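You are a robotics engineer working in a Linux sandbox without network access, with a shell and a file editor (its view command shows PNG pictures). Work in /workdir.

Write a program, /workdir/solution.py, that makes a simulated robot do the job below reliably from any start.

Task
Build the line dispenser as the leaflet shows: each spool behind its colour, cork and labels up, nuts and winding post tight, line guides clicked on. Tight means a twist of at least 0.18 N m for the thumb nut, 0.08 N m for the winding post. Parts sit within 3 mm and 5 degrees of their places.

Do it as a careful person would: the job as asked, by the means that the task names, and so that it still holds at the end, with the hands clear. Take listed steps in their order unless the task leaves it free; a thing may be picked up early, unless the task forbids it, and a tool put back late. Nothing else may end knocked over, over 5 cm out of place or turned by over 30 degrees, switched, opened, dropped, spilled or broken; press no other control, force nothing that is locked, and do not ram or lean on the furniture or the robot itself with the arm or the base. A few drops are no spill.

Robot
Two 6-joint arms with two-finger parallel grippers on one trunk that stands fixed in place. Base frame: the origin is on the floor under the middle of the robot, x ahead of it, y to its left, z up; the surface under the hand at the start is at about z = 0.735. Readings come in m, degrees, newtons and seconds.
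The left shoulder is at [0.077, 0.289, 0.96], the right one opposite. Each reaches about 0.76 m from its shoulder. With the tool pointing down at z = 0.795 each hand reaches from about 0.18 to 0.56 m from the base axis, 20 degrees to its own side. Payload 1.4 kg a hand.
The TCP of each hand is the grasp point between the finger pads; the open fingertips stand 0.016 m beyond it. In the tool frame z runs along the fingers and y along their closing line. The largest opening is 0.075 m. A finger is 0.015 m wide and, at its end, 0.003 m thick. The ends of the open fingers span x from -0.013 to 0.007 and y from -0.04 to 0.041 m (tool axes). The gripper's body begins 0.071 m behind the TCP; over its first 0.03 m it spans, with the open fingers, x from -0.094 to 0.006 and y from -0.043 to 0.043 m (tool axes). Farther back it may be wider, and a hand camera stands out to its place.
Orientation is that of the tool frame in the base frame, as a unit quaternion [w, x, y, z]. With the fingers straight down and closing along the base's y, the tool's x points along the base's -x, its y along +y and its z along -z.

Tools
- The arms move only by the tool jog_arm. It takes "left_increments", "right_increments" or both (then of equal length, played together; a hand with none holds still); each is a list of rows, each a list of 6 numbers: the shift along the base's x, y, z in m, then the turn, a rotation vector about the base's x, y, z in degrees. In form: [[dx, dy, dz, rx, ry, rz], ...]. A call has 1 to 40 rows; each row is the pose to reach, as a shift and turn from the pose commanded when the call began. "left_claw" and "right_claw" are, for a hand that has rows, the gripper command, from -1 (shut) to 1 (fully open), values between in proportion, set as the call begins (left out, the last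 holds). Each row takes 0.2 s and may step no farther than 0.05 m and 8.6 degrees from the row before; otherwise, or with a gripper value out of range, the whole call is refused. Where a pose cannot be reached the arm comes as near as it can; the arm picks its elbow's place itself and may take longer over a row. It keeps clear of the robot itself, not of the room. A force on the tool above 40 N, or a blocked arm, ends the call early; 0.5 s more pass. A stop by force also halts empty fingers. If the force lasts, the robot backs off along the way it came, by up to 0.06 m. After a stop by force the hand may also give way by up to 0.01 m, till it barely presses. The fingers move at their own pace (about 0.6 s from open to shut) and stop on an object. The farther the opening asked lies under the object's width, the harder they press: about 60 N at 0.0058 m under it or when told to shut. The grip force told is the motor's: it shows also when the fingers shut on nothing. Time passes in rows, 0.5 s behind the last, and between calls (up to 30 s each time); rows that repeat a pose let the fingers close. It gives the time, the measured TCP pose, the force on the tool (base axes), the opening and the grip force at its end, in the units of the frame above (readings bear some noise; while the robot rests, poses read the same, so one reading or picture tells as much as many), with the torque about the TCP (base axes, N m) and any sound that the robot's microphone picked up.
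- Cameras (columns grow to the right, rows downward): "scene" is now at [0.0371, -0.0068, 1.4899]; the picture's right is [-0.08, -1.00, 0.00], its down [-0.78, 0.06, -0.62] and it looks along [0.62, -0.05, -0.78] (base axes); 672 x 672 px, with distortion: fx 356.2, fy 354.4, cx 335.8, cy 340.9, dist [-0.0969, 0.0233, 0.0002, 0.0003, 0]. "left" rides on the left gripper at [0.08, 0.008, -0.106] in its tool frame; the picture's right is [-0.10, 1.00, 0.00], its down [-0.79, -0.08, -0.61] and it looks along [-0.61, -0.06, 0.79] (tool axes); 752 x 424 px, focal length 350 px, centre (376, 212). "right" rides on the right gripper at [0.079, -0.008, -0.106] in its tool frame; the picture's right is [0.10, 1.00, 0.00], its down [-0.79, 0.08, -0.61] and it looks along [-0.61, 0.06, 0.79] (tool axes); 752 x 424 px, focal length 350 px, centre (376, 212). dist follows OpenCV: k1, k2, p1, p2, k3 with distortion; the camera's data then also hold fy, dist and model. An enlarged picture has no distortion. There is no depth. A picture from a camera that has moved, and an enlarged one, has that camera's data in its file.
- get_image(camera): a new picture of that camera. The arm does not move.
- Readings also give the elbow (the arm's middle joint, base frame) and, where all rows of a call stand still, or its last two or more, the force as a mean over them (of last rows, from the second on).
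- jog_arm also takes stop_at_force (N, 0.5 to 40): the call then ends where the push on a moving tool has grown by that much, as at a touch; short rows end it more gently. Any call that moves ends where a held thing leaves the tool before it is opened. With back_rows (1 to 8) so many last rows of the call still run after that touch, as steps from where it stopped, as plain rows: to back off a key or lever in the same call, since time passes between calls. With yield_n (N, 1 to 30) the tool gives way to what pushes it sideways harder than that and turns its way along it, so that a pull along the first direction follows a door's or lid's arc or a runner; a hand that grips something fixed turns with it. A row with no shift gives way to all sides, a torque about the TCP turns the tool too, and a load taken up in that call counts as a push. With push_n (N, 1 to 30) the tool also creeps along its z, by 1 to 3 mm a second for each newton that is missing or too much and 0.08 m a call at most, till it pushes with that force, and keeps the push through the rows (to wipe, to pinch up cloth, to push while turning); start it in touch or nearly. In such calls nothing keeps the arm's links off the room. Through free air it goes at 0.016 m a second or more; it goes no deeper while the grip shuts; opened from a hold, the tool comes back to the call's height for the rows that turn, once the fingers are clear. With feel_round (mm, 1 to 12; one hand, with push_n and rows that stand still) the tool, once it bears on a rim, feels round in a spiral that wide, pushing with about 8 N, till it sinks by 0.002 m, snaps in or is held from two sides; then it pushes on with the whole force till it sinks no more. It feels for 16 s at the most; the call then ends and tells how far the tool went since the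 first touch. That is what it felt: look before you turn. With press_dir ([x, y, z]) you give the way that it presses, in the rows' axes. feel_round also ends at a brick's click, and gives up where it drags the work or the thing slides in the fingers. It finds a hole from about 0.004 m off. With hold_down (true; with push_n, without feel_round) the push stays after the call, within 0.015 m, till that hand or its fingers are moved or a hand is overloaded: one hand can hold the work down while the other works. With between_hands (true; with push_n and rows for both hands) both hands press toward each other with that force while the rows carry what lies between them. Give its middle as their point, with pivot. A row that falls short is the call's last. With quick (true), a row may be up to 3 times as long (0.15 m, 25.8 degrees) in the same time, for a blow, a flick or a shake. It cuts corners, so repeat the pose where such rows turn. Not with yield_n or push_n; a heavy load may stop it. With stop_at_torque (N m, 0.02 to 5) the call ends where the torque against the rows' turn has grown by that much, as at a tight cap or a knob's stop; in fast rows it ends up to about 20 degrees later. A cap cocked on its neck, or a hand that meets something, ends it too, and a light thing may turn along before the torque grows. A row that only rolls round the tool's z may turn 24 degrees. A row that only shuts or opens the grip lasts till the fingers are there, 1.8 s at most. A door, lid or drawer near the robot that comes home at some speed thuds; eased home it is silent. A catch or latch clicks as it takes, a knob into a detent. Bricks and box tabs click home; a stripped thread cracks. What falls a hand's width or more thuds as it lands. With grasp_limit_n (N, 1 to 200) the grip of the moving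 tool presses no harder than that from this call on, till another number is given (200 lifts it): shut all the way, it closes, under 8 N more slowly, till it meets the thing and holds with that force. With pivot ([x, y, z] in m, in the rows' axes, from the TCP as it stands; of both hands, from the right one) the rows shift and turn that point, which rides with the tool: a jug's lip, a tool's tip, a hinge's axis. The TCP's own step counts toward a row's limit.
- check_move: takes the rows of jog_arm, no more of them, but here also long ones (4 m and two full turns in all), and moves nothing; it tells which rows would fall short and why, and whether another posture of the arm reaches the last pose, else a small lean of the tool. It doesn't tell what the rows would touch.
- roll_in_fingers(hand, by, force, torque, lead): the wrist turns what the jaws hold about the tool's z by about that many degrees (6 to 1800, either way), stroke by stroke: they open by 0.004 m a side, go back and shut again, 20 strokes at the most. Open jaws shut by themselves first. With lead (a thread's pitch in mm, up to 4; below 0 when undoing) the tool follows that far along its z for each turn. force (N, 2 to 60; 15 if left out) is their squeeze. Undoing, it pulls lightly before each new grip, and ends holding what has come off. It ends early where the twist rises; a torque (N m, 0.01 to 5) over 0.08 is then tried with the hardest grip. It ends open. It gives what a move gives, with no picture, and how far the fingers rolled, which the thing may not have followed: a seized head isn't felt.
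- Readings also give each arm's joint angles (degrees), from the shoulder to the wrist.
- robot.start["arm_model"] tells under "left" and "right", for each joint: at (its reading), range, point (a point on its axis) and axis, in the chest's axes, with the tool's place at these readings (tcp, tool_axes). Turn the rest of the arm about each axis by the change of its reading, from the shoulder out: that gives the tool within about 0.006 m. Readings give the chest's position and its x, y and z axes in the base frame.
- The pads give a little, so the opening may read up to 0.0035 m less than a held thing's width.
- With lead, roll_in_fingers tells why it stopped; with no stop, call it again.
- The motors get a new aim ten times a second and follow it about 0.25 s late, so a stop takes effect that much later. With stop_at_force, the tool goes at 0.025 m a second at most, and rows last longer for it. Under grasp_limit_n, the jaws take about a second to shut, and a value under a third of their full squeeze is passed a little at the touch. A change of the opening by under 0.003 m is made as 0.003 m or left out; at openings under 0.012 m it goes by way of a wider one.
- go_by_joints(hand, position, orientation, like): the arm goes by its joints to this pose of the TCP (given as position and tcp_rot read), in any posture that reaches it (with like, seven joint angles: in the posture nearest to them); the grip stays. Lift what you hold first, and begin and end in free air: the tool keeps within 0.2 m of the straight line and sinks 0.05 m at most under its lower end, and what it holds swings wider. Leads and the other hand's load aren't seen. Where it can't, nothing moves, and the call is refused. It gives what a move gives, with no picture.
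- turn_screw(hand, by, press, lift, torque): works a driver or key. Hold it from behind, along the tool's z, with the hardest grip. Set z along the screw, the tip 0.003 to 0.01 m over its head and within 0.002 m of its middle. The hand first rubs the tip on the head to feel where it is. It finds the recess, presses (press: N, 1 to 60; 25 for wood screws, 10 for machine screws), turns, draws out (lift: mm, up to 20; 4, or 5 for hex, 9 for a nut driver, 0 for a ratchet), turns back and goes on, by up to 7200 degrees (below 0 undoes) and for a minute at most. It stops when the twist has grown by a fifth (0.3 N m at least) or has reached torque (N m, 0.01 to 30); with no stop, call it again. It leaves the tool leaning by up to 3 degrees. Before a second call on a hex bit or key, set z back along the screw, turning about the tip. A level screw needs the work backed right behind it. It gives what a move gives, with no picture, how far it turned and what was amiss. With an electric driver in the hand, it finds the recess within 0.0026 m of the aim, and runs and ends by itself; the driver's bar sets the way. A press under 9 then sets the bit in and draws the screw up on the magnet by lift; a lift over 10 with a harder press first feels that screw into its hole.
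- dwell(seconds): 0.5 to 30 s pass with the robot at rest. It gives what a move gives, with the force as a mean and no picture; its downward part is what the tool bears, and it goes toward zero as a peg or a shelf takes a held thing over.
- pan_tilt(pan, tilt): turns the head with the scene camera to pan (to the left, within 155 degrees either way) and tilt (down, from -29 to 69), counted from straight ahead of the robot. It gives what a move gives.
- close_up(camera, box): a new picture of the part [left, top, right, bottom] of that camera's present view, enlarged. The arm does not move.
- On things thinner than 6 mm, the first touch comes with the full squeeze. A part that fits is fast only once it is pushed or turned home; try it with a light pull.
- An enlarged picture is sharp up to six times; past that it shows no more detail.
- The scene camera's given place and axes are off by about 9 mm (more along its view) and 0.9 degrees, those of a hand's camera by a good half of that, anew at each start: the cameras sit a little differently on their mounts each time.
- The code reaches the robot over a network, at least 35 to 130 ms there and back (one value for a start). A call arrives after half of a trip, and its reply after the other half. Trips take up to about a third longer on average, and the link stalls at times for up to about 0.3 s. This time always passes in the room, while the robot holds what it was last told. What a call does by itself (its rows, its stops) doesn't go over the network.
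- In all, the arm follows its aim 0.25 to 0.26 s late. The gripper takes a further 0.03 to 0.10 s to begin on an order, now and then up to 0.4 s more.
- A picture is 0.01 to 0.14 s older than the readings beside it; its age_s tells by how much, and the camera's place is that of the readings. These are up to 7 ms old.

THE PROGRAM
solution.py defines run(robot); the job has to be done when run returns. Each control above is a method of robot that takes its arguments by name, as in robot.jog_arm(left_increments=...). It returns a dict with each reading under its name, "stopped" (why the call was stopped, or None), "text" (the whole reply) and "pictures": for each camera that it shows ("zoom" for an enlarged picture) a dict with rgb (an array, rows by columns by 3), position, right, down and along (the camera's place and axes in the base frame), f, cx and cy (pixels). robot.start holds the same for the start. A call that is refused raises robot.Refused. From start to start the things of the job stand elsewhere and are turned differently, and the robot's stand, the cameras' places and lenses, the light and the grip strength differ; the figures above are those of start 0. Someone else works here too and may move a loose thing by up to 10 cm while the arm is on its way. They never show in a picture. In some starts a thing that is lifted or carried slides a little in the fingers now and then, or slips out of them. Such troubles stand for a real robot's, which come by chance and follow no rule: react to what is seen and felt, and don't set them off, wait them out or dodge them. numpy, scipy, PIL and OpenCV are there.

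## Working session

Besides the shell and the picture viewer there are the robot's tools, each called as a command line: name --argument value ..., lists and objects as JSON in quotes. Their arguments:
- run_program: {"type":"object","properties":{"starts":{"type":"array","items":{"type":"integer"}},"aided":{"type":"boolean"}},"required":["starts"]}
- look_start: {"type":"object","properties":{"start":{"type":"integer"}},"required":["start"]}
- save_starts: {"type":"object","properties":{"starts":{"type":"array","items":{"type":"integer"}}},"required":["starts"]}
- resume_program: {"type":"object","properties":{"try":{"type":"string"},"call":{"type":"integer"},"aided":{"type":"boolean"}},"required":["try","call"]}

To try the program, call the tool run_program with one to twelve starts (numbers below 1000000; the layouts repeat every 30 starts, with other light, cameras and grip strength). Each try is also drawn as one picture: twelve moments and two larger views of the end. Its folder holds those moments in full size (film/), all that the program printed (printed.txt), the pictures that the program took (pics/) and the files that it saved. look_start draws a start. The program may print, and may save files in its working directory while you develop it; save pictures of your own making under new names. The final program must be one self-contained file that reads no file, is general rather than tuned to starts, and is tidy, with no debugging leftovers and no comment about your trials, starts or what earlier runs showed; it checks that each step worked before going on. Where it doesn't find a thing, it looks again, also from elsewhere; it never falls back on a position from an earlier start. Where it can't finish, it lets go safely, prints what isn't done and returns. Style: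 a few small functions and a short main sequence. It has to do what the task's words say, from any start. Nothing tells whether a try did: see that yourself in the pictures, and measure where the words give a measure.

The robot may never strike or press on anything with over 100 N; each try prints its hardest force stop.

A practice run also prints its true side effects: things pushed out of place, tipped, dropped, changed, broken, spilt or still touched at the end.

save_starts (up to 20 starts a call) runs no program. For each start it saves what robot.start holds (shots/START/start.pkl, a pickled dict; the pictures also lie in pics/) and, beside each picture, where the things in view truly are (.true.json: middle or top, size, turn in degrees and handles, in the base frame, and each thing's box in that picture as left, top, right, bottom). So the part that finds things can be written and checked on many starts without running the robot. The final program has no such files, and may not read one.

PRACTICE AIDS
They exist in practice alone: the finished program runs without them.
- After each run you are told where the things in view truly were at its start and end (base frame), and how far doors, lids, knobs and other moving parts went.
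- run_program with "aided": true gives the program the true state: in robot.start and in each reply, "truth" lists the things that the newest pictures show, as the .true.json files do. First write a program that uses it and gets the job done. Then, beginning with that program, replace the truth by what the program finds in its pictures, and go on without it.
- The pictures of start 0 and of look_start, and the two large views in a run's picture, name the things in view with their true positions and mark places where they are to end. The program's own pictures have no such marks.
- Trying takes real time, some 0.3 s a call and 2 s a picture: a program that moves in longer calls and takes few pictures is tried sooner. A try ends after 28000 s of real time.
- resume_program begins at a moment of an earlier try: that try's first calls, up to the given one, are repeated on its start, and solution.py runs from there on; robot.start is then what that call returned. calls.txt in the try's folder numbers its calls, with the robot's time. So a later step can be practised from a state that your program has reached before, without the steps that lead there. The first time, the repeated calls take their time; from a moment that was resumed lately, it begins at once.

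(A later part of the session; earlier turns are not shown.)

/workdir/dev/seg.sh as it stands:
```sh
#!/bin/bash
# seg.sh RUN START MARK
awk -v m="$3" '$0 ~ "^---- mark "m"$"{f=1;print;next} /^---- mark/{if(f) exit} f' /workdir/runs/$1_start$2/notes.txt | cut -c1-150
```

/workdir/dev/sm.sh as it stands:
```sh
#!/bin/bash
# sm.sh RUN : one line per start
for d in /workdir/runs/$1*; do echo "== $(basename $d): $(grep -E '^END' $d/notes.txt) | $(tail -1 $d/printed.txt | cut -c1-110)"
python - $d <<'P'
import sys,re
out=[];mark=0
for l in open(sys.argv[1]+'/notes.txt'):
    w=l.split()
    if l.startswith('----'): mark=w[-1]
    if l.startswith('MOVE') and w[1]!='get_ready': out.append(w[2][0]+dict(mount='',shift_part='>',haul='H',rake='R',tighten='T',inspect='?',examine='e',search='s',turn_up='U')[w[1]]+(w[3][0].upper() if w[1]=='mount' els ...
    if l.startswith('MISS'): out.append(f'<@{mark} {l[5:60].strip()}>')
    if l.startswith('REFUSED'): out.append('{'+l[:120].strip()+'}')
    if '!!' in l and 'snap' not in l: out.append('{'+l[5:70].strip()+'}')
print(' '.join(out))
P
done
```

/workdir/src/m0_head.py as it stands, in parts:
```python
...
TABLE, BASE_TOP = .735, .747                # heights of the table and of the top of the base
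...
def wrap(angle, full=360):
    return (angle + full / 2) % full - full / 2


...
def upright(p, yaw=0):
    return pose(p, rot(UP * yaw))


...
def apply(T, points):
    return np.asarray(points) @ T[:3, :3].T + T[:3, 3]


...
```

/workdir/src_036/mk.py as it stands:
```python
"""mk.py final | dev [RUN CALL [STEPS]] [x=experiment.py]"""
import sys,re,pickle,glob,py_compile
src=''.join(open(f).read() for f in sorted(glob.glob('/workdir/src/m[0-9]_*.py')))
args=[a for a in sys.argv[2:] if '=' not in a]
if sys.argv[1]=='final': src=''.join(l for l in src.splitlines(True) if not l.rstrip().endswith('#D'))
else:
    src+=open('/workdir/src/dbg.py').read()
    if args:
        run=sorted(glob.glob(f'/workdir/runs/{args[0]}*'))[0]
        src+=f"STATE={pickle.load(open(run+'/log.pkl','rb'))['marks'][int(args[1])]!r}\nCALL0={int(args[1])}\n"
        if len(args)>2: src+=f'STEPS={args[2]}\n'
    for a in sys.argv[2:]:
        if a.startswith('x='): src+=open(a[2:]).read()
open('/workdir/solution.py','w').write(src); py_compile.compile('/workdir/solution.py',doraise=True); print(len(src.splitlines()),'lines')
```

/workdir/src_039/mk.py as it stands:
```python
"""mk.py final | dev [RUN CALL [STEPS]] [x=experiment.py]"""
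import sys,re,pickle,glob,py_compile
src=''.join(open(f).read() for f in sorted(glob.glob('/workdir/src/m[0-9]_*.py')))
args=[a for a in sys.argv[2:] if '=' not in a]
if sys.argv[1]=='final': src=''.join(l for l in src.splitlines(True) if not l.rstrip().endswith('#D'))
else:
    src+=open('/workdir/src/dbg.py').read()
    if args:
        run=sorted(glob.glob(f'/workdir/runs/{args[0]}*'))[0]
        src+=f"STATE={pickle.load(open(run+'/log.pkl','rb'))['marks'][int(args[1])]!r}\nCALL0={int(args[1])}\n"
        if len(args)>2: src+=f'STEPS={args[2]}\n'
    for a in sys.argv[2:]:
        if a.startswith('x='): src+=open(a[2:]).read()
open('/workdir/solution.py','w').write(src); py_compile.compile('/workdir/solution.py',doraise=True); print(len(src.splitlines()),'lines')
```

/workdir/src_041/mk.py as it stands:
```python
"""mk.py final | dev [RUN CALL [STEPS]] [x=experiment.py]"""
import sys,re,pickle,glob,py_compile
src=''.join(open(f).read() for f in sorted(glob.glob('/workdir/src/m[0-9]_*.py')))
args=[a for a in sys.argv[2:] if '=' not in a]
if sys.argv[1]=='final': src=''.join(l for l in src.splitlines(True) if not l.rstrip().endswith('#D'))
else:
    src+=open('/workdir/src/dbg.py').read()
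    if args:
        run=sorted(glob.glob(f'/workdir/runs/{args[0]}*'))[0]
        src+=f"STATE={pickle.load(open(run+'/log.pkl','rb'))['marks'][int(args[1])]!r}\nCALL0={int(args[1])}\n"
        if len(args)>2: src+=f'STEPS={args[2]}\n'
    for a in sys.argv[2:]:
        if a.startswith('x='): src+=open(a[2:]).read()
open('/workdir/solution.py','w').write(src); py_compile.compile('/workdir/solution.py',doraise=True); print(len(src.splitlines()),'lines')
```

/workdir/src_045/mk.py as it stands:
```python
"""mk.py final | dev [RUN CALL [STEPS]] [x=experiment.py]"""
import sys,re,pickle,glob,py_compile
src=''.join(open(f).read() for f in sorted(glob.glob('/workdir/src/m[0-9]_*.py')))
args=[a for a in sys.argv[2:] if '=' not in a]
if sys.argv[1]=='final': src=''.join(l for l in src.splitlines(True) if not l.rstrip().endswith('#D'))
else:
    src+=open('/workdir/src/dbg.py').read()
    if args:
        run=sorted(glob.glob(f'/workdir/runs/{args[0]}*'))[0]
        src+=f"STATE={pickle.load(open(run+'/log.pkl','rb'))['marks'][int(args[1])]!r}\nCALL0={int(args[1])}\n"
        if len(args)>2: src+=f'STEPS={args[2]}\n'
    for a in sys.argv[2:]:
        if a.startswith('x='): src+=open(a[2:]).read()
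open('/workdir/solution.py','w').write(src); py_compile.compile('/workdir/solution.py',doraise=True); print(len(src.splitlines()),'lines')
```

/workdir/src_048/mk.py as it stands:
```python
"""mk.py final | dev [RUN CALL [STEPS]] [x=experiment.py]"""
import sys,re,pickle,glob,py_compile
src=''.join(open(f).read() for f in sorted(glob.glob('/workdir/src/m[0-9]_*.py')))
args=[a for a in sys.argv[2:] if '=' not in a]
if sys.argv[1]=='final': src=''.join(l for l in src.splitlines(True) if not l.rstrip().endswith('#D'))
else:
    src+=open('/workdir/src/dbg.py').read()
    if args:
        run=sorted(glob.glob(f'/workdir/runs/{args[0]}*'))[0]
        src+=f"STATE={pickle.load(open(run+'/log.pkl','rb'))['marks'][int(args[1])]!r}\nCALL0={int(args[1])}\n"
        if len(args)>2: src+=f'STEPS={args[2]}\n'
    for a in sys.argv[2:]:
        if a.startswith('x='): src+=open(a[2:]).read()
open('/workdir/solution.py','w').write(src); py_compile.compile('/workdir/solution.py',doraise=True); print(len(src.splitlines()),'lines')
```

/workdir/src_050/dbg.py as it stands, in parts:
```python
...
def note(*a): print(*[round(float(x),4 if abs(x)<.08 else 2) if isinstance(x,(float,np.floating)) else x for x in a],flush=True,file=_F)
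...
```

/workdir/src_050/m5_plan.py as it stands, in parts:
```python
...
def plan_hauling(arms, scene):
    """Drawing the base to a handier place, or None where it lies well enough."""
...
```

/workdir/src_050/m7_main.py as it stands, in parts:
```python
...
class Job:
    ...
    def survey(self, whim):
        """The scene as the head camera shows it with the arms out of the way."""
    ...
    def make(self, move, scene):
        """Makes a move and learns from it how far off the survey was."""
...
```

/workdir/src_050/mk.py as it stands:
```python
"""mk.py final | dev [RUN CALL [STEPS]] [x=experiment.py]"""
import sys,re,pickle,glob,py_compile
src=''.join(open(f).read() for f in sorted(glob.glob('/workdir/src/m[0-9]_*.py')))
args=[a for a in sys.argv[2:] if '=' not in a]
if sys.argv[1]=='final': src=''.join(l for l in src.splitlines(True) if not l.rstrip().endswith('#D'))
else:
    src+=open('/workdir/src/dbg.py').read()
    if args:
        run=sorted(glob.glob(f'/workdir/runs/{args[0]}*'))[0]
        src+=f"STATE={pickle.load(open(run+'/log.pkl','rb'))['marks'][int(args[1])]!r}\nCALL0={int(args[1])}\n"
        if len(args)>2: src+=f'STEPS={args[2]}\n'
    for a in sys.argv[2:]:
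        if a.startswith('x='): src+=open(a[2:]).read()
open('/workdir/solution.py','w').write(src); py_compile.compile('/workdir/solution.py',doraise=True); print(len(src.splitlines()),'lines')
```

run_program --starts '[465,466,467,468,469,470,471,472,473,474,475,476]'

```text
start 465: the program ran to its end; ended at 1868 s after 1045 calls; force stops 0; side effects: none; picture: runs/055_start465/film.png
truly, at the start (base frame, m): dispenser base middle [0.476, 0.09, 0.769], turned -94.0 degrees; brake disc middle [0.341, 0.124, 0.74], turned -45.0 degrees; suture spool middle [0.55, 0.37, 0.749], turned -67.0 degrees; brake disc middle [0.665, 0.239, 0.74], turned -94.0 degrees; brake disc middle [0.591, -0.013, 0.74], turned -85.0 degrees; suture spool middle [0.457, 0.352, 0.749], turned -74.0 degrees; thumb nut middle [0.528, -0.144, 0.747], turned 14.0 degrees; line guide middle [0.441, -0.166, 0.755], turned -68.0 degrees; thumb nut middle [0.546, -0.212, 0.747], turned 14.0 degrees; line guide middle [0.454, -0.217, 0.755], turned -88.0 degrees; thumb nut middle [0.563, -0.28, 0.747], turned 14.0 degrees; line guide middle [0.467, -0.267, 0.755], turned -71.0 degrees; winding post middle [0.484, -0.315, 0.77], turned 14.0 degrees; fittings tray middle [0.498, -0.229, 0.74], turned -76.0 degrees
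truly, at the end (base frame, m): dispenser base middle [0.352, 0.047, 0.769], turned -92.0 degrees; suture spool middle [0.384, 0.138, 0.771], turned -58.0 degrees; suture spool middle [0.381, 0.059, 0.771], turned -86.0 degrees; suture spool middle [0.378, -0.021, 0.771], turned -164.0 degrees; thumb nut middle [0.384, 0.138, 0.793], turned -34.0 degrees; line guide middle [0.332, 0.14, 0.763], turned 88.0 degrees; thumb nut middle [0.381, 0.058, 0.793], turned 32.0 degrees; line guide middle [0.329, 0.06, 0.763], turned -92.0 degrees; thumb nut middle [0.378, -0.022, 0.793], turned 30.0 degrees; line guide middle [0.326, -0.02, 0.763], turned -92.0 degrees; winding post middle [0.312, -0.071, 0.778], turned 67.0 degrees; tissue box middle [0.207, -0.885, 0.886], turned 176.0 degrees; fittings tray middle [0.498, -0.229, 0.74], turned -76.0 degrees
The line dispenser is built.

start 466: the program ran to its end; ended at 2207 s after 1228 calls; force stops 0; side effects: none; picture: runs/055_start466/film.png
truly, at the start (base frame, m): dispenser base middle [0.615, 0.057, 0.769], turned -66.0 degrees; brake disc middle [0.675, 0.477, 0.74], turned 145.0 degrees; suture spool middle [0.588, 0.312, 0.749], turned -136.0 degrees; brake disc middle [0.455, 0.302, 0.74], turned -121.0 degrees; suture spool middle [0.624, 0.407, 0.749], turned -90.0 degrees; brake disc middle [0.443, 0.05, 0.74], turned 145.0 degrees; suture spool middle [0.529, 0.419, 0.749], turned -64.0 degrees; thumb nut middle [0.581, -0.224, 0.747], turned 3.0 degrees; line guide middle [0.491, -0.228, 0.755], turned -79.0 degrees; thumb nut middle [0.584, -0.293, 0.747], turned 3.0 degrees; line guide middle [0.494, -0.28, 0.755], turned -99.0 degrees; thumb nut middle [0.588, -0.363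, 0.747], turned 3.0 degrees; line guide middle [0.496, -0.332, 0.755], turned -82.0 degrees; winding post middle [0.504, -0.383, 0.77], turned 3.0 degrees; fittings tray middle [0.535, -0.301, 0.74], turned -87.0 degrees
truly, at the end (base frame, m): dispenser base middle [0.382, 0.284, 0.769], turned -46.0 degrees; suture spool middle [0.339, 0.37, 0.771], turned -119.0 degrees; suture spool middle [0.394, 0.313, 0.771], turned -156.0 degrees; suture spool middle [0.449, 0.255, 0.771], turned 165.0 degrees; thumb nut middle [0.339, 0.37, 0.793], turned 70.0 degrees; line guide middle [0.301, 0.334, 0.763], turned 134.0 degrees; thumb nut middle [0.394, 0.312, 0.793], turned 66.0 degrees; line guide middle [0.357, 0.276, 0.763], turned 134.0 degrees; thumb nut middle [0.449, 0.254, 0.793], turned 8.0 degrees; line guide middle [0.412, 0.218, 0.763], turned 133.0 degrees; winding post middle [0.439, 0.172, 0.778], turned 105.0 degrees
The line dispenser is built.

start 467: the program ran to its end; ended at 1724 s after 956 calls; force stops 0; side effects: none; picture: runs/055_start467/film.png
truly, at the start (base frame, m): dispenser base middle [0.528, 0.098, 0.769], turned -87.0 degrees; brake disc middle [0.388, 0.106, 0.74], turned -140.0 degrees; suture spool middle [0.545, 0.327, 0.749], turned -79.0 degrees; brake disc middle [0.548, 0.456, 0.74], turned 178.0 degrees; suture spool middle [0.635, 0.393, 0.749], turned -87.0 degrees; brake disc middle [0.609, 0.461, 0.74], turned 7.0 degrees; suture spool middle [0.362, 0.233, 0.749], turned -45.0 degrees; thumb nut middle [0.495, -0.237, 0.747], turned -24.0 degrees; line guide middle [0.412, -0.201, 0.755], turned -106.0 degrees; thumb nut middle [0.466, -0.301, 0.747], turned -24.0 degrees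; line guide middle [0.391, -0.248, 0.755], turned -126.0 degrees; thumb nut middle [0.438, -0.365, 0.747], turned -24.0 degrees; line guide middle [0.37, -0.296, 0.755], turned -109.0 degrees; winding post middle [0.354, -0.345, 0.77], turned -24.0 degrees; fittings tray middle [0.418, -0.286, 0.74], turned -114.0 degrees
truly, at the end (base frame, m): dispenser base middle [0.361, 0.024, 0.769], turned -91.0 degrees; suture spool middle [0.39, 0.116, 0.771], turned 156.0 degrees; suture spool middle [0.389, 0.036, 0.771], turned -136.0 degrees; suture spool middle [0.389, -0.044, 0.771], turned 121.0 degrees; thumb nut middle [0.39, 0.116, 0.793], turned 24.0 degrees; line guide middle [0.337, 0.036, 0.763], turned -91.0 degrees; thumb nut middle [0.389, 0.036, 0.793], turned -61.0 degrees; line guide middle [0.338, 0.116, 0.763], turned -90.0 degrees; thumb nut middle [0.388, -0.044, 0.793], turned 6.0 degrees; line guide middle [0.336, -0.044, 0.763], turned -91.0 degrees; winding post middle [0.324, -0.095, 0.778], turned 26.0 degrees; fittings tray middle [0.418, -0.286, 0.74], turned -114.0 degrees
The line dispenser is built.

start 468: the program ran to its end; ended at 1928 s after 1094 calls; force stops 1, the hardest at 40 N; side effects: none; picture: runs/055_start468/film.png
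truly, at the start (base frame, m): dispenser base middle [0.489, -0.177, 0.769], turned 173.0 degrees; brake disc middle [0.383, -0.016, 0.74], turned 81.0 degrees; suture spool middle [0.572, 0.052, 0.749], turned -89.0 degrees; brake disc middle [0.488, 0.291, 0.74], turned 144.0 degrees; suture spool middle [0.68, 0.183, 0.749], turned -120.0 degrees; brake disc middle [0.718, -0.016, 0.74], turned 105.0 degrees; suture spool middle [0.563, 0.148, 0.749], turned -88.0 degrees; thumb nut middle [0.542, -0.392, 0.747], turned -2.0 degrees; line guide middle [0.452, -0.389, 0.755], turned -84.0 degrees; thumb nut middle [0.54, -0.461, 0.747], turned -2.0 degrees; line guide middle [0.451, -0.441, 0.755], turned -104.0 degrees; thumb nut middle [0.538, -0.531, 0.747], turned -2.0 degrees; line guide middle [0.449, -0.493, 0.755], turned -87.0 degrees; winding post middle [0.453, -0.544, 0.77], turned -2.0 degrees; fittings tray middle [0.49, -0.465, 0.74], turned -92.0 degrees
truly, at the end (base frame, m): dispenser base middle [0.341, -0.029, 0.769], turned 122.0 degrees; suture spool middle [0.365, -0.122, 0.771], turned -116.0 degrees; suture spool middle [0.323, -0.054, 0.771], turned -147.0 degrees; suture spool middle [0.281, 0.014, 0.771], turned -122.0 degrees; thumb nut middle [0.365, -0.122, 0.793], turned -42.0 degrees; line guide middle [0.41, -0.095, 0.763], turned -57.0 degrees; thumb nut middle [0.323, -0.054, 0.793], turned -47.0 degrees; line guide middle [0.368, -0.027, 0.763], turned -58.0 degrees; thumb nut middle [0.281, 0.014, 0.793], turned -28.0 degrees; line guide middle [0.326, 0.041, 0.763], turned 123.0 degrees; winding post middle [0.308, 0.092, 0.778], turned 58.0 degrees; fittings tray middle [0.49, -0.465, 0.74], turned -92.0 degrees
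The line dispenser is built.

start 469: the program ran to its end; ended at 1759 s after 1025 calls; force stops 0; side effects: none; picture: runs/055_start469/film.png
truly, at the start (base frame, m): dispenser base middle [0.545, -0.016, 0.769], turned -154.0 degrees; brake disc middle [0.276, 0.172, 0.74], turned -113.0 degrees; suture spool middle [0.464, 0.222, 0.749], turned -128.0 degrees; brake disc middle [0.642, 0.191, 0.74], turned 156.0 degrees; suture spool middle [0.635, 0.314, 0.749], turned -102.0 degrees; brake disc middle [0.464, 0.428, 0.74], turned 27.0 degrees; suture spool middle [0.469, 0.313, 0.749], turned -36.0 degrees; thumb nut middle [0.52, -0.216, 0.747], turned 12.0 degrees; line guide middle [0.432, -0.235, 0.755], turned -70.0 degrees; thumb nut middle [0.535, -0.285, 0.747], turned 12.0 degrees; line guide middle [0.443, -0.286, 0.755], turned -90.0 degrees; thumb nut middle [0.549, -0.353, 0.747], turned 12.0 degrees; line guide middle [0.454, -0.337, 0.755], turned -73.0 degrees; winding post middle [0.469, -0.386, 0.77], turned 12.0 degrees; fittings tray middle [0.487, -0.3, 0.74], turned -78.0 degrees
truly, at the end (base frame, m): dispenser base middle [0.362, 0.014, 0.769], turned 117.0 degrees; brake disc middle [0.342, -0.01, 0.752], turned -129.0 degrees; suture spool middle [0.378, -0.081, 0.771], turned -167.0 degrees; suture spool middle [0.342, -0.009, 0.771], turned 170.0 degrees; suture spool middle [0.306, 0.061, 0.771], turned -102.0 degrees; thumb nut middle [0.379, -0.081, 0.793], turned -67.0 degrees; line guide middle [0.425, -0.057, 0.763], turned -63.0 degrees; thumb nut middle [0.343, -0.01, 0.793], turned 132.0 degrees; line guide middle [0.389, 0.014, 0.763], turned -63.0 degrees; thumb nut middle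 [0.306, 0.062, 0.793], turned 60.0 degrees; line guide middle [0.353, 0.085, 0.763], turned -63.0 degrees; winding post middle [0.34, 0.137, 0.778], turned 91.0 degrees; fittings tray middle [0.487, -0.3, 0.74], turned -78.0 degrees
The line dispenser is built.

start 470: the program ran to its end; ended at 2372 s after 1345 calls; force stops 0; side effects: none; picture: runs/055_start470/film.png
truly, at the start (base frame, m): dispenser base middle [0.653, 0.091, 0.769], turned -82.0 degrees; brake disc middle [0.795, 0.249, 0.74], turned 159.0 degrees; suture spool middle [0.596, 0.355, 0.749], turned -103.0 degrees; brake disc middle [0.464, 0.013, 0.74], turned 59.0 degrees; suture spool middle [0.692, 0.329, 0.749], turned -92.0 degrees; brake disc middle [0.383, 0.196, 0.74], turned -100.0 degrees; suture spool middle [0.502, 0.3, 0.749], turned -50.0 degrees; thumb nut middle [0.625, -0.218, 0.747], turned -35.0 degrees; line guide middle [0.551, -0.166, 0.755], turned -117.0 degrees; thumb nut middle [0.585, -0.275, 0.747], turned -35.0 degrees; line guide middle [0.521, -0.209, 0.755], turned -137.0 degrees; thumb nut middle [0.545, -0.333, 0.747], turned -35.0 degrees; line guide middle [0.492, -0.252, 0.755], turned -120.0 degrees; winding post middle [0.466, -0.296, 0.77], turned -35.0 degrees; fittings tray middle [0.541, -0.251, 0.74], turned -125.0 degrees
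truly, at the end (base frame, m): dispenser base middle [0.343, 0.053, 0.769], turned -87.0 degrees; suture spool middle [0.366, 0.147, 0.771], turned -165.0 degrees; suture spool middle [0.371, 0.067, 0.771], turned -132.0 degrees; suture spool middle [0.374, -0.013, 0.771], turned -102.0 degrees; thumb nut middle [0.374, -0.014, 0.793], turned -15.0 degrees; line guide middle [0.322, -0.016, 0.763], turned -87.0 degrees; thumb nut middle [0.371, 0.066, 0.793], turned -1.0 degrees; line guide middle [0.315, 0.144, 0.763], turned -88.0 degrees; thumb nut middle [0.367, 0.146, 0.793], turned 108.0 degrees; line guide middle [0.319, 0.064, 0.763], turned -87.0 degrees; winding post middle [0.313, -0.069, 0.778], turned 11.0 degrees
The line dispenser is built.

start 471: the program ran to its end; ended at 1905 s after 1095 calls; force stops 0; side effects: none; picture: runs/055_start471/film.png
truly, at the start (base frame, m): dispenser base middle [0.529, 0.017, 0.769], turned 68.0 degrees; brake disc middle [0.612, 0.367, 0.74], turned 30.0 degrees; suture spool middle [0.59, 0.221, 0.749], turned -105.0 degrees; brake disc middle [0.522, 0.264, 0.74], turned 97.0 degrees; suture spool middle [0.693, 0.269, 0.749], turned -105.0 degrees; brake disc middle [0.685, -0.056, 0.74], turned 20.0 degrees; suture spool middle [0.446, 0.235, 0.749], turned -69.0 degrees; thumb nut middle [0.579, -0.283, 0.747], turned -9.0 degrees; line guide middle [0.49, -0.269, 0.755], turned -91.0 degrees; thumb nut middle [0.568, -0.353, 0.747], turned -9.0 degrees; line guide middle [0.482, -0.321, 0.755], turned -111.0 degrees; thumb nut middle [0.557, -0.422, 0.747], turned -9.0 degrees; line guide middle [0.474, -0.372, 0.755], turned -94.0 degrees; winding post middle [0.471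, -0.423, 0.77], turned -9.0 degrees; fittings tray middle [0.518, -0.35, 0.74], turned -99.0 degrees
truly, at the end (base frame, m): dispenser base middle [0.346, -0.057, 0.769], turned 94.0 degrees; suture spool middle [0.324, -0.151, 0.771], turned -178.0 degrees; suture spool middle [0.318, -0.07, 0.771], turned -30.0 degrees; suture spool middle [0.313, 0.01, 0.771], turned -145.0 degrees; thumb nut middle [0.318, -0.071, 0.793], turned 15.0 degrees; line guide middle [0.376, -0.147, 0.763], turned -86.0 degrees; thumb nut middle [0.324, -0.15, 0.793], turned 5.0 degrees; line guide middle [0.37, -0.067, 0.763], turned -86.0 degrees; thumb nut middle [0.313, 0.009, 0.793], turned 33.0 degrees; line guide middle [0.365, 0.013, 0.763], turned -86.0 degrees; winding post middle [0.373, 0.066, 0.778], turned 152.0 degrees; fittings tray middle [0.518, -0.35, 0.74], turned -99.0 degrees
The line dispenser is built.

start 472: the program ran to its end; ended at 1783 s after 1033 calls; force stops 0; side effects: none; picture: runs/055_start472/film.png
truly, at the start (base frame, m): dispenser base middle [0.386, 0.122, 0.769], turned 25.0 degrees; brake disc middle [0.425, 0.339, 0.74], turned -98.0 degrees; suture spool middle [0.595, 0.456, 0.749], turned -134.0 degrees; brake disc middle [0.549, 0.317, 0.74], turned 121.0 degrees; suture spool middle [0.768, 0.453, 0.749], turned -60.0 degrees; brake disc middle [0.629, 0.293, 0.74], turned -59.0 degrees; suture spool middle [0.495, 0.436, 0.749], turned -79.0 degrees; thumb nut middle [0.501, -0.082, 0.747], turned 27.0 degrees; line guide middle [0.421, -0.123, 0.755], turned -55.0 degrees; thumb nut middle [0.533, -0.144, 0.747], turned 27.0 degrees; line guide middle [0.445, -0.169, 0.755], turned -75.0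 degrees; thumb nut middle [0.565, -0.206, 0.747], turned 27.0 degrees; line guide middle [0.468, -0.215, 0.755], turned -58.0 degrees; winding post middle [0.496, -0.258, 0.77], turned 27.0 degrees; fittings tray middle [0.491, -0.171, 0.74], turned -63.0 degrees
truly, at the end (base frame, m): dispenser base middle [0.362, 0.055, 0.769], turned 56.0 degrees; suture spool middle [0.287, -0.006, 0.771], turned 126.0 degrees; suture spool middle [0.332, 0.06, 0.771], turned -128.0 degrees; suture spool middle [0.377, 0.127, 0.771], turned -99.0 degrees; thumb nut middle [0.288, -0.006, 0.793], turned -48.0 degrees; line guide middle [0.331, -0.035, 0.763], turned -124.0 degrees; thumb nut middle [0.332, 0.06, 0.793], turned -107.0 degrees; line guide middle [0.375, 0.032, 0.763], turned -124.0 degrees; thumb nut middle [0.376, 0.127, 0.793], turned 90.0 degrees; line guide middle [0.419, 0.098, 0.763], turned -124.0 degrees; winding post middle [0.458, 0.135, 0.778], turned 95.0 degrees; fittings tray middle [0.491, -0.171, 0.74], turned -63.0 degrees; tissue box middle [0.257, -0.835, 0.886], turned 176.0 degrees
The line dispenser is built.

start 473: the program ran to its end; ended at 1823 s after 1079 calls; force stops 0; side effects: none; picture: runs/055_start473/film.png
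truly, at the start (base frame, m): dispenser base middle [0.537, 0.064, 0.769], turned -26.0 degrees; brake disc middle [0.444, 0.487, 0.74], turned 15.0 degrees; suture spool middle [0.608, 0.312, 0.749], turned -100.0 degrees; brake disc middle [0.606, 0.431, 0.74], turned 72.0 degrees; suture spool middle [0.708, 0.408, 0.749], turned -61.0 degrees; brake disc middle [0.681, 0.328, 0.74], turned -66.0 degrees; suture spool middle [0.326, 0.413, 0.749], turned -52.0 degrees; thumb nut middle [0.485, -0.13, 0.747], turned 8.0 degrees; line guide middle [0.395, -0.142, 0.755], turned -74.0 degrees; thumb nut middle [0.494, -0.199, 0.747], turned 8.0 degrees; line guide middle [0.402, -0.193, 0.755], turned -94.0 degrees; thumb nut middle [0.503, -0.268, 0.747], turned 8.0 degrees; line guide middle [0.409, -0.245, 0.755], turned -77.0 degrees; winding post middle [0.421, -0.295, 0.77], turned 8.0 degrees; fittings tray middle [0.445, -0.211, 0.74], turned -82.0 degrees
truly, at the end (base frame, m): dispenser base middle [0.36, 0.096, 0.769], turned 60.0 degrees; suture spool middle [0.29, 0.031, 0.771], turned -154.0 degrees; suture spool middle [0.33, 0.1, 0.771], turned -114.0 degrees; suture spool middle [0.369, 0.17, 0.771], turned -102.0 degrees; thumb nut middle [0.29, 0.031, 0.793], turned 30.0 degrees; line guide middle [0.335, 0.005, 0.763], turned -120.0 degrees; thumb nut middle [0.33, 0.1, 0.793], turned -57.0 degrees; line guide middle [0.375, 0.074, 0.763], turned -120.0 degrees; thumb nut middle [0.37, 0.169, 0.793], turned 74.0 degrees; line guide middle [0.415, 0.143, 0.763], turned 61.0 degrees; winding post middle [0.451, 0.183, 0.778], turned 108.0 degrees; fittings tray middle [0.445, -0.211, 0.74], turned -82.0 degrees; tissue box middle [0.207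, -0.885, 0.886], turned 176.0 degrees
The line dispenser is built.

start 474: the program ran to its end; ended at 1864 s after 1031 calls; force stops 0; side effects: none; picture: runs/055_start474/film.png
truly, at the start (base frame, m): dispenser base middle [0.495, 0.019, 0.769], turned -71.0 degrees; brake disc middle [0.498, 0.221, 0.74], turned -110.0 degrees; suture spool middle [0.54, 0.313, 0.749], turned -115.0 degrees; brake disc middle [0.579, 0.218, 0.74], turned -120.0 degrees; suture spool middle [0.739, 0.312, 0.749], turned -103.0 degrees; brake disc middle [0.641, 0.175, 0.74], turned 167.0 degrees; suture spool middle [0.452, 0.325, 0.749], turned -69.0 degrees; line guide middle [0.461, -0.281, 0.755], turned -70.0 degrees; thumb nut middle [0.564, -0.331, 0.747], turned 12.0 degrees; line guide middle [0.472, -0.332, 0.755], turned -90.0 degrees; thumb nut middle [0.579, -0.399, 0.747], turned 12.0 degrees; line guide middle [0.483, -0.383, 0.755], turned -73.0 degrees; winding post middle [0.499, -0.432, 0.77], turned 12.0 degrees; fittings tray middle [0.516, -0.346, 0.74], turned -78.0 degrees
truly, at the end (base frame, m): dispenser base middle [0.343, -0.017, 0.769], turned -86.0 degrees; suture spool middle [0.363, 0.077, 0.771], turned -68.0 degrees; suture spool middle [0.37, -0.003, 0.771], turned 131.0 degrees; brake disc middle [0.375, -0.083, 0.752], turned 131.0 degrees; suture spool middle [0.376, -0.083, 0.771], turned -142.0 degrees; thumb nut middle [0.363, 0.077, 0.793], turned -21.0 degrees; line guide middle [0.312, 0.072, 0.763], turned 94.0 degrees; thumb nut middle [0.37, -0.003, 0.793], turned -45.0 degrees; line guide middle [0.318, -0.007, 0.763], turned -86.0 degrees; thumb nut middle [0.376, -0.083, 0.793],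 turned 44.0 degrees; line guide middle [0.324, -0.087, 0.763], turned 94.0 degrees; winding post middle [0.316, -0.14, 0.778], turned 67.0 degrees; fittings tray middle [0.516, -0.346, 0.74], turned -78.0 degrees
The line dispenser is built.

start 475: the program ran to its end; ended at 2021 s after 1162 calls; force stops 0; side effects: none; picture: runs/055_start475/film.png
truly, at the start (base frame, m): dispenser base middle [0.492, 0.137, 0.769], turned -9.0 degrees; brake disc middle [0.384, 0.289, 0.74], turned 130.0 degrees; suture spool middle [0.556, 0.284, 0.749], turned -122.0 degrees; suture spool middle [0.728, 0.263, 0.749], turned -87.0 degrees; brake disc middle [0.407, 0.002, 0.74], turned -141.0 degrees; suture spool middle [0.514, 0.396, 0.749], turned -59.0 degrees; thumb nut middle [0.57, -0.174, 0.747], turned 20.0 degrees; line guide middle [0.485, -0.206, 0.755], turned -62.0 degrees; thumb nut middle [0.594, -0.24, 0.747], turned 20.0 degrees; line guide middle [0.503, -0.255, 0.755], turned -82.0 degrees; thumb nut middle [0.618, -0.306, 0.747], turned 20.0 degrees; line guide middle [0.521, -0.303, 0.755], turned -65.0 degrees; winding post middle [0.544, -0.349, 0.77], turned 20.0 degrees; fittings tray middle [0.549, -0.262, 0.74], turned -70.0 degrees
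truly, at the end (base frame, m): dispenser base middle [0.362, 0.018, 0.769], turned -80.0 degrees; suture spool middle [0.374, 0.113, 0.771], turned 96.0 degrees; suture spool middle [0.388, 0.035, 0.771], turned -125.0 degrees; suture spool middle [0.402, -0.044, 0.771], turned 138.0 degrees; thumb nut middle [0.373, 0.113, 0.793], turned 66.0 degrees; line guide middle [0.322, 0.104, 0.763], turned -80.0 degrees; thumb nut middle [0.388, 0.034, 0.793], turned 21.0 degrees; line guide middle [0.336, 0.025, 0.763], turned -80.0 degrees; thumb nut middle [0.402, -0.044, 0.793], turned 17.0 degrees; line guide middle [0.351, -0.054, 0.763], turned -80.0 degrees; winding post middle [0.348, -0.107, 0.778], turned -5.0 degrees
The line dispenser is built.

start 476: the program ran to its end; ended at 1906 s after 1089 calls; force stops 0; side effects: none; picture: runs/055_start476/film.png
truly, at the start (base frame, m): dispenser base middle [0.487, 0.056, 0.769], turned -24.0 degrees; brake disc middle [0.42, 0.271, 0.74], turned 45.0 degrees; suture spool middle [0.588, 0.4, 0.749], turned -123.0 degrees; brake disc middle [0.685, 0.179, 0.74], turned -130.0 degrees; suture spool middle [0.731, 0.294, 0.749], turned -88.0 degrees; brake disc middle [0.706, 0.042, 0.74], turned 60.0 degrees; suture spool middle [0.406, 0.384, 0.749], turned -63.0 degrees; thumb nut middle [0.611, -0.212, 0.747], turned -20.0 degrees; line guide middle [0.526, -0.182, 0.755], turned -102.0 degrees; thumb nut middle [0.587, -0.278, 0.747], turned -20.0 degrees; line guide middle [0.508, -0.231, 0.755], turned -122.0 degrees; thumb nut middle [0.564, -0.344, 0.747], turned -20.0 degrees; line guide middle [0.491, -0.28, 0.755], turned -105.0 degrees; winding post middle [0.479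, -0.33, 0.77], turned -20.0 degrees; fittings tray middle [0.538, -0.266, 0.74], turned -110.0 degrees
truly, at the end (base frame, m): dispenser base middle [0.357, -0.015, 0.769], turned -82.0 degrees; suture spool middle [0.371, 0.08, 0.771], turned -164.0 degrees; suture spool middle [0.383, 0.001, 0.771], turned -144.0 degrees; suture spool middle [0.394, -0.079, 0.771], turned 145.0 degrees; thumb nut middle [0.394, -0.079, 0.793], turned -11.0 degrees; line guide middle [0.32, 0.072, 0.763], turned -81.0 degrees; thumb nut middle [0.383, 0.001, 0.793], turned 24.0 degrees; line guide middle [0.331, -0.007, 0.763], turned -82.0 degrees; thumb nut middle [0.371, 0.08, 0.793], turned 45.0 degrees; line guide middle [0.343, -0.086, 0.763], turned -82.0 degrees; winding post middle [0.338, -0.139, 0.778], turned 19.0 degrees
The line dispenser is built.
```

```bash
cd /workdir; dev/sm.sh 055 | sed 's/{[0-9]* stopped in row 1 ([a-z]* hand): it sank and bears again, or i[s]*}/~/g'
```

```text
== 055_start465: END t=1868.0 call=1045 pics=241 | The line dispenser is built.
l>d lHs lD r>d lD ~ l>d lD lS <@214 the spool is not where it was> l?s les les l>s lS ~ lRs l>s lS lS r>n lN lTn rN lTn rN rTn rG rG rG ~ rP rTp
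== 055_start466: END t=2206.7 call=1228 pics=260 | The line dispenser is built.
l>d l>s lHs lHs lHs lD lD l>s l>d <@232 the disc is not where it was> led l>d lD lS l>s lS lS r>n lN lTn r>n lN lTn r>n r>n lN lTn r>g lG ~ r>g lG ~ r>g r>g lG ~ r>p lP lTp
== 055_start467: END t=1723.5 call=956 pics=208 | The line dispenser is built.
l>d l>s lHs lHs lD lD l>d lD lS l>s lS lS rN lTn rN lTn rN rTn rG rG rG rP rTp
== 055_start468: END t=1928.3 call=1094 pics=264 | The line dispenser is built.
l>d rHs rHs lD lD rRd r>d rD l>s lS l>s lS lS rN rTn rN rTn rN <@640 the nut is not where it was> l?n ren rN {694 stopped in row 5 (right hand): the held thing left the tool;} <@679 it has slipped out of the fingers> l?n ren rN lTn rG rG ~ rG {933 right hand out of reach, approached as far as the arm can: ro} <@925 a pose is out of reach> l?g reg rG {992 stopped in row 4 (right hand): the force on the tool passed i} rP lTp
== 055_start469: END t=1758.6 call=1025 pics=219 | The line dispenser is built.
l>d rHs rHs lHs lD lD l>d lD lS l>s lS lS rN rTn rN lTn rN lTn rG rG ~ rG r>p lP lHn lTp
== 055_start470: END t=2372.2 call=1345 pics=315 | The line dispenser is built.
l>d l>s lHs l>s <@102 the spool is not where it was> les les l>s lHs l>d l>d lHs lHs lD {284 stopped in row 6 (left hand): the held thing left the tool; t} <@272 it has slipped out of the fingers> l?d led lD {327 stopped in row 7 (left hand): the held thing left the tool; t} <@314 it has slipped out of the fingers> l?d led lD rD l>s l>s lRd l>d lD lS lS lS r>n r>n lN lTn rN lTn r>n rN rTn rG rG ~ rG rP rTp
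== 055_start471: END t=1905.4 call=1095 pics=246 | The line dispenser is built.
lHs lHs {85 left hand out of reach, approached as far as the arm can: row} <@62 a pose is out of reach> lHs l>d rD l>d lD ~ rRd r>d rD l>s rS lRs l>s lS lS rN rTn rN rTn rN lTn rG rG rG ~ rP lTp
== 055_start472: END t=1782.8 call=1033 pics=220 | The line dispenser is built.
rHs lD lD l>d lD l>s lS lRs l>s lS lS rN rTn rN lTn r>n lN lTn rHn {785 stopped in row 1 (right hand): the held thing left the tool;} <@764 it has slipped out of the fingers> rG ~ rG r>g lG r>p lP lTp
== 055_start473: END t=1822.6 call=1079 pics=233 | The line dispenser is built.
lHs lHs rHs lD l>d lD l>d lD l>s lS lRs l>s lS lS rN ~ lTn rN lTn r>n lN lTn rG rG ~ r>g lG r>p lP lTp
== 055_start474: END t=1863.5 call=1031 pics=232 | The line dispenser is built.
lHs lD lD l>d rHs rD lS lRs lRs l>s lS lS rN lTn rN rTn rN rTn rG <@751 the guide is not where it was> l?g reg rG rG rG lHn rP rTp
== 055_start475: END t=2021.1 call=1162 pics=259 | The line dispenser is built.
r>d lHs l>d lHs lHs lD rD lRd rHs l>d <@255 the hand does not come to rest in its place> led l>s l>d {330 stopped in row 7 (left hand): the held thing left the tool; t} <@313 it has slipped out of the fingers> led l>d lD lS lRs l>s lS lS rN lTn rN lTn r>n rN rTn rG lHn rG ~ rG ~ rP ~ rTp
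== 055_start476: END t=1905.9 call=1089 pics=246 | The line dispenser is built.
lHs rHs lHs lD l>d lD lRd lRd lRd l>d lD lS lRs lRs l>s lS lS rN ~ lTn rN rTn r>n rN ~ rTn rG ~ rG rG rP rTp
```

```bash
cd /workdir; for r in runs/048* runs/050* runs/054* runs/055*; do awk -v r=$r '/^---- mark/{m=$3} /^MOVE haul/&&/nut|spool/{print r, m, $0}' $r/notes.txt 2>/dev/null; done | cut -c1-150; dev/seg.sh 055 468 925 | tail -12;  dev/seg.sh 055 468 $(awk '/^---- mark/{m=$3} /!! 992/{print m}' runs/055_start468/notes.txt) | tail -22
```

```text
runs/050_start445 1023 MOVE haul left nut blue [313.77  76.93] -41 tilt 20 [0.03 0.03 0.  ]
runs/050_start449 476 MOVE haul right spool brown [352.36 -25.39] 43 tilt 20 [ 0.02 -0.02  0.  ]
runs/054_start456 460 MOVE haul left spool yellow [348.47  -2.38] -46 tilt 20 [0.03 0.02 0.  ]
runs/055_start469 933 MOVE haul left nut yellow [352.09   6.94] -45 tilt 20 [-0.02 -0.03  0.  ]
runs/055_start472 764 MOVE haul right nut brown [394.8  121.82] 52 tilt 20 [-0.03 -0.    0.  ]
runs/055_start474 911 MOVE haul left nut yellow [340.4  -45.98] -51 tilt 20 [0.02 0.03 0.  ]
runs/055_start475 987 MOVE haul left nut blue [317.84  73.96] -41 tilt 20 [0.03 0.03 0.  ]
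---- mark 925
SCENE -0.74 [339. -33.] 120.0 2 of 2 offset [  9.11 -14.2   -0.  ] t=1624.0 call=928 pics=222
MOVE mount right guide  [ 449. -497.] 85 tilt 0 guide brown [ 68.  -24.1] 0
guide score 0.76 118 moved [-1.15 -3.44  2.9 ] [-2.2  1.1  9.6]
  !! 933 right hand out of reach, approached as far as the arm can: row 1 (row 1: joint 6 at its end (1 is at the shoulder); short by 0.004 m and 1.0 
MISS a pose is out of reach
shut 0.0133 [ 0.3  -0.54  2.33]
base 122 [338.09 -24.12] 122.76 lean [-0.94  1.21] sag -4.92
base 109 [336.48 -22.46] 122.79 lean [-0.72  1.27] sag -4.0
  off [ 2.14 -0.81  1.07] [ 0.23  0.05 -0.02]
base 109 [336.12 -22.23] 122.79 lean [-0.61  1.32] sag -4.1
  off [ 0.   -0.04 -0.19] [ 0.15  0.22 -0.03]
lined 
  press 3 h 4.41 xy [-0.2  0.4]
  press 8 h 3.42 xy [-1.2  0.8]
  press 12 h 2.72 xy [-1.3  1. ]
  press 16 h 2.02 xy [-1.7  1. ]
  felt h 5.05 [  1.1   -0.21 -10.31] 25 False [-0.5, 0.0, 1.3]
  press 8 h 3.15 xy [-1.9  0.9]
  press 12 h 2.25 xy [-2.4  1.1]
  press 16 h 1.75 xy [-2.6  0.8]
  press 20 h 0.34 xy [-4.   0.7]
  !! 992 heard: snap
  !! 992 stopped in row 4 (right hand): the force on the tool passed its limit at 40 N (the readings are from after the stop); the commanded pose is n
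  press 24 h -3.16 xy [-1.    1.71]
base 124 [337.16 -23.62] 122.74 lean [-0.73  1.26] sag -4.19
guide score 0.8 126 moved [-0.22  0.72 -2.03] [-0.73 -0.3   0.97]
sits [ 0.73 -0.2  -2.03] 
```

```bash
cd /workdir/src; cat > x6.py <<'E'

def experiment(job):
    r=_R[0]
    def rel(tag):
        b=[t for t in r.truth if t['name']=='dispenser base'][0]; B=upright([*b['centre'][:2],BASE_TOP],b['yaw'])
        note(tag,'base',b['centre'],b['yaw'],sorted((round(apply(inv(B),t['centre'])[0]*1e3),round(wrap(t['yaw']-b['yaw']),1),t['centre'][2]) for t in r.truth if t['name']=='thumb nut'))
    scene=job.survey(0); r.get_image(camera='scene'); rel('BEFORE')
    move=plan_hauling(job.arms,scene)
    with suppress(Miss): job.make(move,scene)
    job.survey(0); r.get_image(camera='scene'); rel('AFTER')
E
python mk.py dev 055_start475 987 x=x6.py
```

```text
1891 lines
```

resume_program --try "055_start475" --call 987 --aided true

```text
start 475: the program ran to its end; ended at 1749 s after 27 calls; force stops 0; side effects: none; picture: runs/056_start475/film.png
truly, at the start (base frame, m): dispenser base middle [0.492, 0.137, 0.769], turned -9.0 degrees; brake disc middle [0.384, 0.289, 0.74], turned 130.0 degrees; suture spool middle [0.556, 0.284, 0.749], turned -122.0 degrees; suture spool middle [0.728, 0.263, 0.749], turned -87.0 degrees; brake disc middle [0.407, 0.002, 0.74], turned -141.0 degrees; suture spool middle [0.514, 0.396, 0.749], turned -59.0 degrees; thumb nut middle [0.57, -0.174, 0.747], turned 20.0 degrees; line guide middle [0.485, -0.206, 0.755], turned -62.0 degrees; thumb nut middle [0.594, -0.24, 0.747], turned 20.0 degrees; line guide middle [0.503, -0.255, 0.755], turned -82.0 degrees; thumb nut middle [0.618, -0.306, 0.747],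 turned 20.0 degrees; line guide middle [0.521, -0.303, 0.755], turned -65.0 degrees; winding post middle [0.544, -0.349, 0.77], turned 20.0 degrees; fittings tray middle [0.549, -0.262, 0.74], turned -70.0 degrees
truly, at the end (base frame, m): dispenser base middle [0.358, 0.009, 0.769], turned -79.0 degrees; suture spool middle [0.368, 0.105, 0.771], turned 97.0 degrees; suture spool middle [0.383, 0.026, 0.771], turned -124.0 degrees; suture spool middle [0.398, -0.052, 0.771], turned 139.0 degrees; thumb nut middle [0.367, 0.104, 0.793], turned 66.0 degrees; line guide middle [0.316, 0.094, 0.763], turned -79.0 degrees; thumb nut middle [0.383, 0.026, 0.793], turned 22.0 degrees; line guide middle [0.503, -0.255, 0.755], turned -82.0 degrees; thumb nut middle [0.398, -0.053, 0.793], turned 18.0 degrees; line guide middle [0.521, -0.303, 0.755], turned -65.0 degrees; winding post middle [0.544, -0.349, 0.77], turned 20.0 degrees
```

```bash
cd /workdir; cut -c1-200 runs/056_start475/notes.txt; cd src;  python mk.py dev 055_start472 764 x=x6.py
```

```text
SCENE -0.54 [333. -21.] -64.0 3 of 3 offset [12.81  2.36 -0.  ] t=1713.7 call=990 pics=2
BEFORE base [0.332, -0.021, 0.769] -65.0 [(-92, 142.0, 0.793), (-12, 101.0, 0.793), (67, 97.0, 0.793)]
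MOVE haul left nut blue [317.84  73.96] -41 tilt 20 [0.03 0.03 0.  ]
base 236 [339.62  -8.9 ] -64.17 lean [ 0.89 -4.39] sag 7.24
base 225 [338.82  -9.35] -64.12 lean [ 0.97 -4.38] sag 8.33
  off [ 0.03 -0.16 -0.08] [0.24 0.29 0.05]
  creep [ 0.03 -0.16 25.92]
  creep [-1.78  1.85 -0.78]
  creep [-1.78  1.85 -0.78]
  creep [-1.78  1.85 -0.78]
shut 0.0266 [ 2.63 -0.51  0.51]
  haul 0.0 [0. 0. 0.] [ 0.08  1.17  0.2  -0.4   0.    0.13] 0.0266
  haul 1.75 [ 1.6  0.8 -0.7] [ 2.08  1.56 -0.63 -0.24 -2.06  0.21] 0.0269
  haul 2.64 [ 2.5  1.1 -1.1] [ 3.07  1.59 -1.16 -0.36 -6.44  0.33] 0.027
  haul 3.7 [ 3.7  1.3 -1.2] [  3.9    1.45  -1.49  -0.56 -11.07   0.69] 0.027
  haul 5.21 [ 5.   2.1 -1.2] [  4.79   1.14  -1.51  -1.11 -15.4    1.25] 0.027
  haul 12.82 [11.3  6.4 -0.9] [  5.14   0.67  -1.13  -1.74 -18.79   2.01] 0.0272
  haul 27.36 [23.2 14.8 -0.9] [  5.52   0.27  -0.83  -1.69 -19.96   2.66] 0.0274
  haul 55.43 [45.8 31.5 -1.4] [  5.03   0.04  -1.06   0.42 -18.72   3.27] 0.027
SCENE -0.54 [360.  15.] -80.0 3 of 3 offset [15.82  8.2  -0.  ] t=1746.3 call=1013 pics=7
AFTER base [0.358, 0.009, 0.769] -79.0 [(-92, 145.0, 0.793), (-12, 101.0, 0.793), (68, 97.0, 0.793)]
END t=1746.3 call=1014 pics=8
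1891 lines
```

resume_program --try "055_start472" --call 764 --aided true

```text
start 472: the program ran to its end; ended at 1350 s after 31 calls; force stops 0; side effects: none; picture: runs/057_start472/film.png
truly, at the start (base frame, m): dispenser base middle [0.386, 0.122, 0.769], turned 25.0 degrees; brake disc middle [0.425, 0.339, 0.74], turned -98.0 degrees; suture spool middle [0.595, 0.456, 0.749], turned -134.0 degrees; brake disc middle [0.549, 0.317, 0.74], turned 121.0 degrees; suture spool middle [0.768, 0.453, 0.749], turned -60.0 degrees; brake disc middle [0.629, 0.293, 0.74], turned -59.0 degrees; suture spool middle [0.495, 0.436, 0.749], turned -79.0 degrees; thumb nut middle [0.501, -0.082, 0.747], turned 27.0 degrees; line guide middle [0.421, -0.123, 0.755], turned -55.0 degrees; thumb nut middle [0.533, -0.144, 0.747], turned 27.0 degrees; line guide middle [0.445, -0.169, 0.755], turned -75.0 degrees; thumb nut middle [0.565, -0.206, 0.747], turned 27.0 degrees; line guide middle [0.468, -0.215, 0.755], turned -58.0 degrees; winding post middle [0.496, -0.258, 0.77], turned 27.0 degrees; fittings tray middle [0.491, -0.171, 0.74], turned -63.0 degrees
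truly, at the end (base frame, m): dispenser base middle [0.357, 0.056, 0.769], turned 58.0 degrees; brake disc middle [0.285, -0.007, 0.752], turned -146.0 degrees; suture spool middle [0.284, -0.007, 0.771], turned 127.0 degrees; suture spool middle [0.328, 0.06, 0.771], turned -126.0 degrees; suture spool middle [0.37, 0.129, 0.771], turned -97.0 degrees; thumb nut middle [0.285, -0.007, 0.793], turned -46.0 degrees; line guide middle [0.421, -0.123, 0.755], turned -55.0 degrees; thumb nut middle [0.327, 0.061, 0.793], turned -106.0 degrees; line guide middle [0.445, -0.169, 0.755], turned -75.0 degrees; thumb nut middle [0.37, 0.129, 0.793], turned 91.0 degrees; line guide middle [0.468, -0.215, 0.755], turned -58.0 degrees; winding post middle [0.496, -0.258, 0.77], turned 27.0 degrees; fittings tray middle [0.491, -0.171, 0.74], turned -63.0 degrees; tissue box middle [0.257, -0.835, 0.886], turned 176.0 degrees
```

```bash
cd /workdir; cut -c1-200 runs/057_start472/notes.txt
```

```text
SCENE -0.44 [375.  51.] 52.0 4 of 4 offset [  9.8  -23.94  -0.  ] t=1309.0 call=767 pics=2
BEFORE base [0.373, 0.05, 0.769] 51.0 [(-92, -104.0, 0.793), (-12, -163.0, 0.793), (68, 34.0, 0.793)]
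MOVE haul right nut brown [394.8  121.82] 52 tilt 20 [-0.03 -0.    0.  ]
base 121 [376.07  48.33] 52.03 lean [-0.93 -1.26] sag -1.26
base 99 [373.55  50.24] 52.12 lean [-0.58 -1.28] sag -1.12
  off [ 3.19 -0.51  5.83] [ 0.79 -0.1  -0.14]
base 104 [372.99  50.72] 52.11 lean [-0.39 -1.27] sag -1.42
  off [ 0.78 -0.27 -0.27] [0.   0.24 0.11]
  creep [ 0.78 -0.27 25.73]
  creep [0.99 0.93 1.43]
  creep [0.99 0.93 1.43]
  creep [0.99 0.93 1.43]
shut 0.0267 [-0.08 -0.92  0.53]
  haul 0.0 [0. 0. 0.] [ 0.36  0.88  1.33 -1.25  0.39  0.55] 0.0267
  haul 1.69 [-1.7  0.5 -0.4] [ 1.57  0.1   2.35  0.82 -0.55  0.6 ] 0.0267
  haul 3.17 [-3.2  1.  -0.5] [ 2.4  -0.42  2.75  3.62 -2.65  0.76] 0.0269
  haul 5.0 [-5.   0.1 -0.6] [ 3.22 -0.45  2.18  7.1  -4.86  1.05] 0.0268
  haul 5.99 [-6.   0.2 -0.4] [ 4.12 -0.57  1.8  10.54 -6.97  1.42] 0.0268
  haul 7.18 [-7.2  0.5 -0.2] [ 5.02 -0.96  2.01 13.43 -8.97  1.87] 0.0268
  haul 12.54 [-12.6   1.9   0.2] [  5.4   -1.37   2.43  15.73 -11.06   2.76] 0.0269
  haul 30.51 [-30.6   2.9   2.3] [  4.88  -1.04   2.17  16.85 -12.15   3.89] 0.0271
  !! 786 stopped in row 2 (right hand): the held thing left the tool; the commanded pose is now the measured one
SCENE -0.44 [357.  54.] 60.0 4 of 4 offset [  9.8  -23.94  -0.  ] t=1347.8 call=794 pics=8
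AFTER base [0.357, 0.056, 0.769] 58.0 [(-92, -104.0, 0.793), (-12, -164.0, 0.793), (69, 33.0, 0.793)]
END t=1347.8 call=795 pics=9
```

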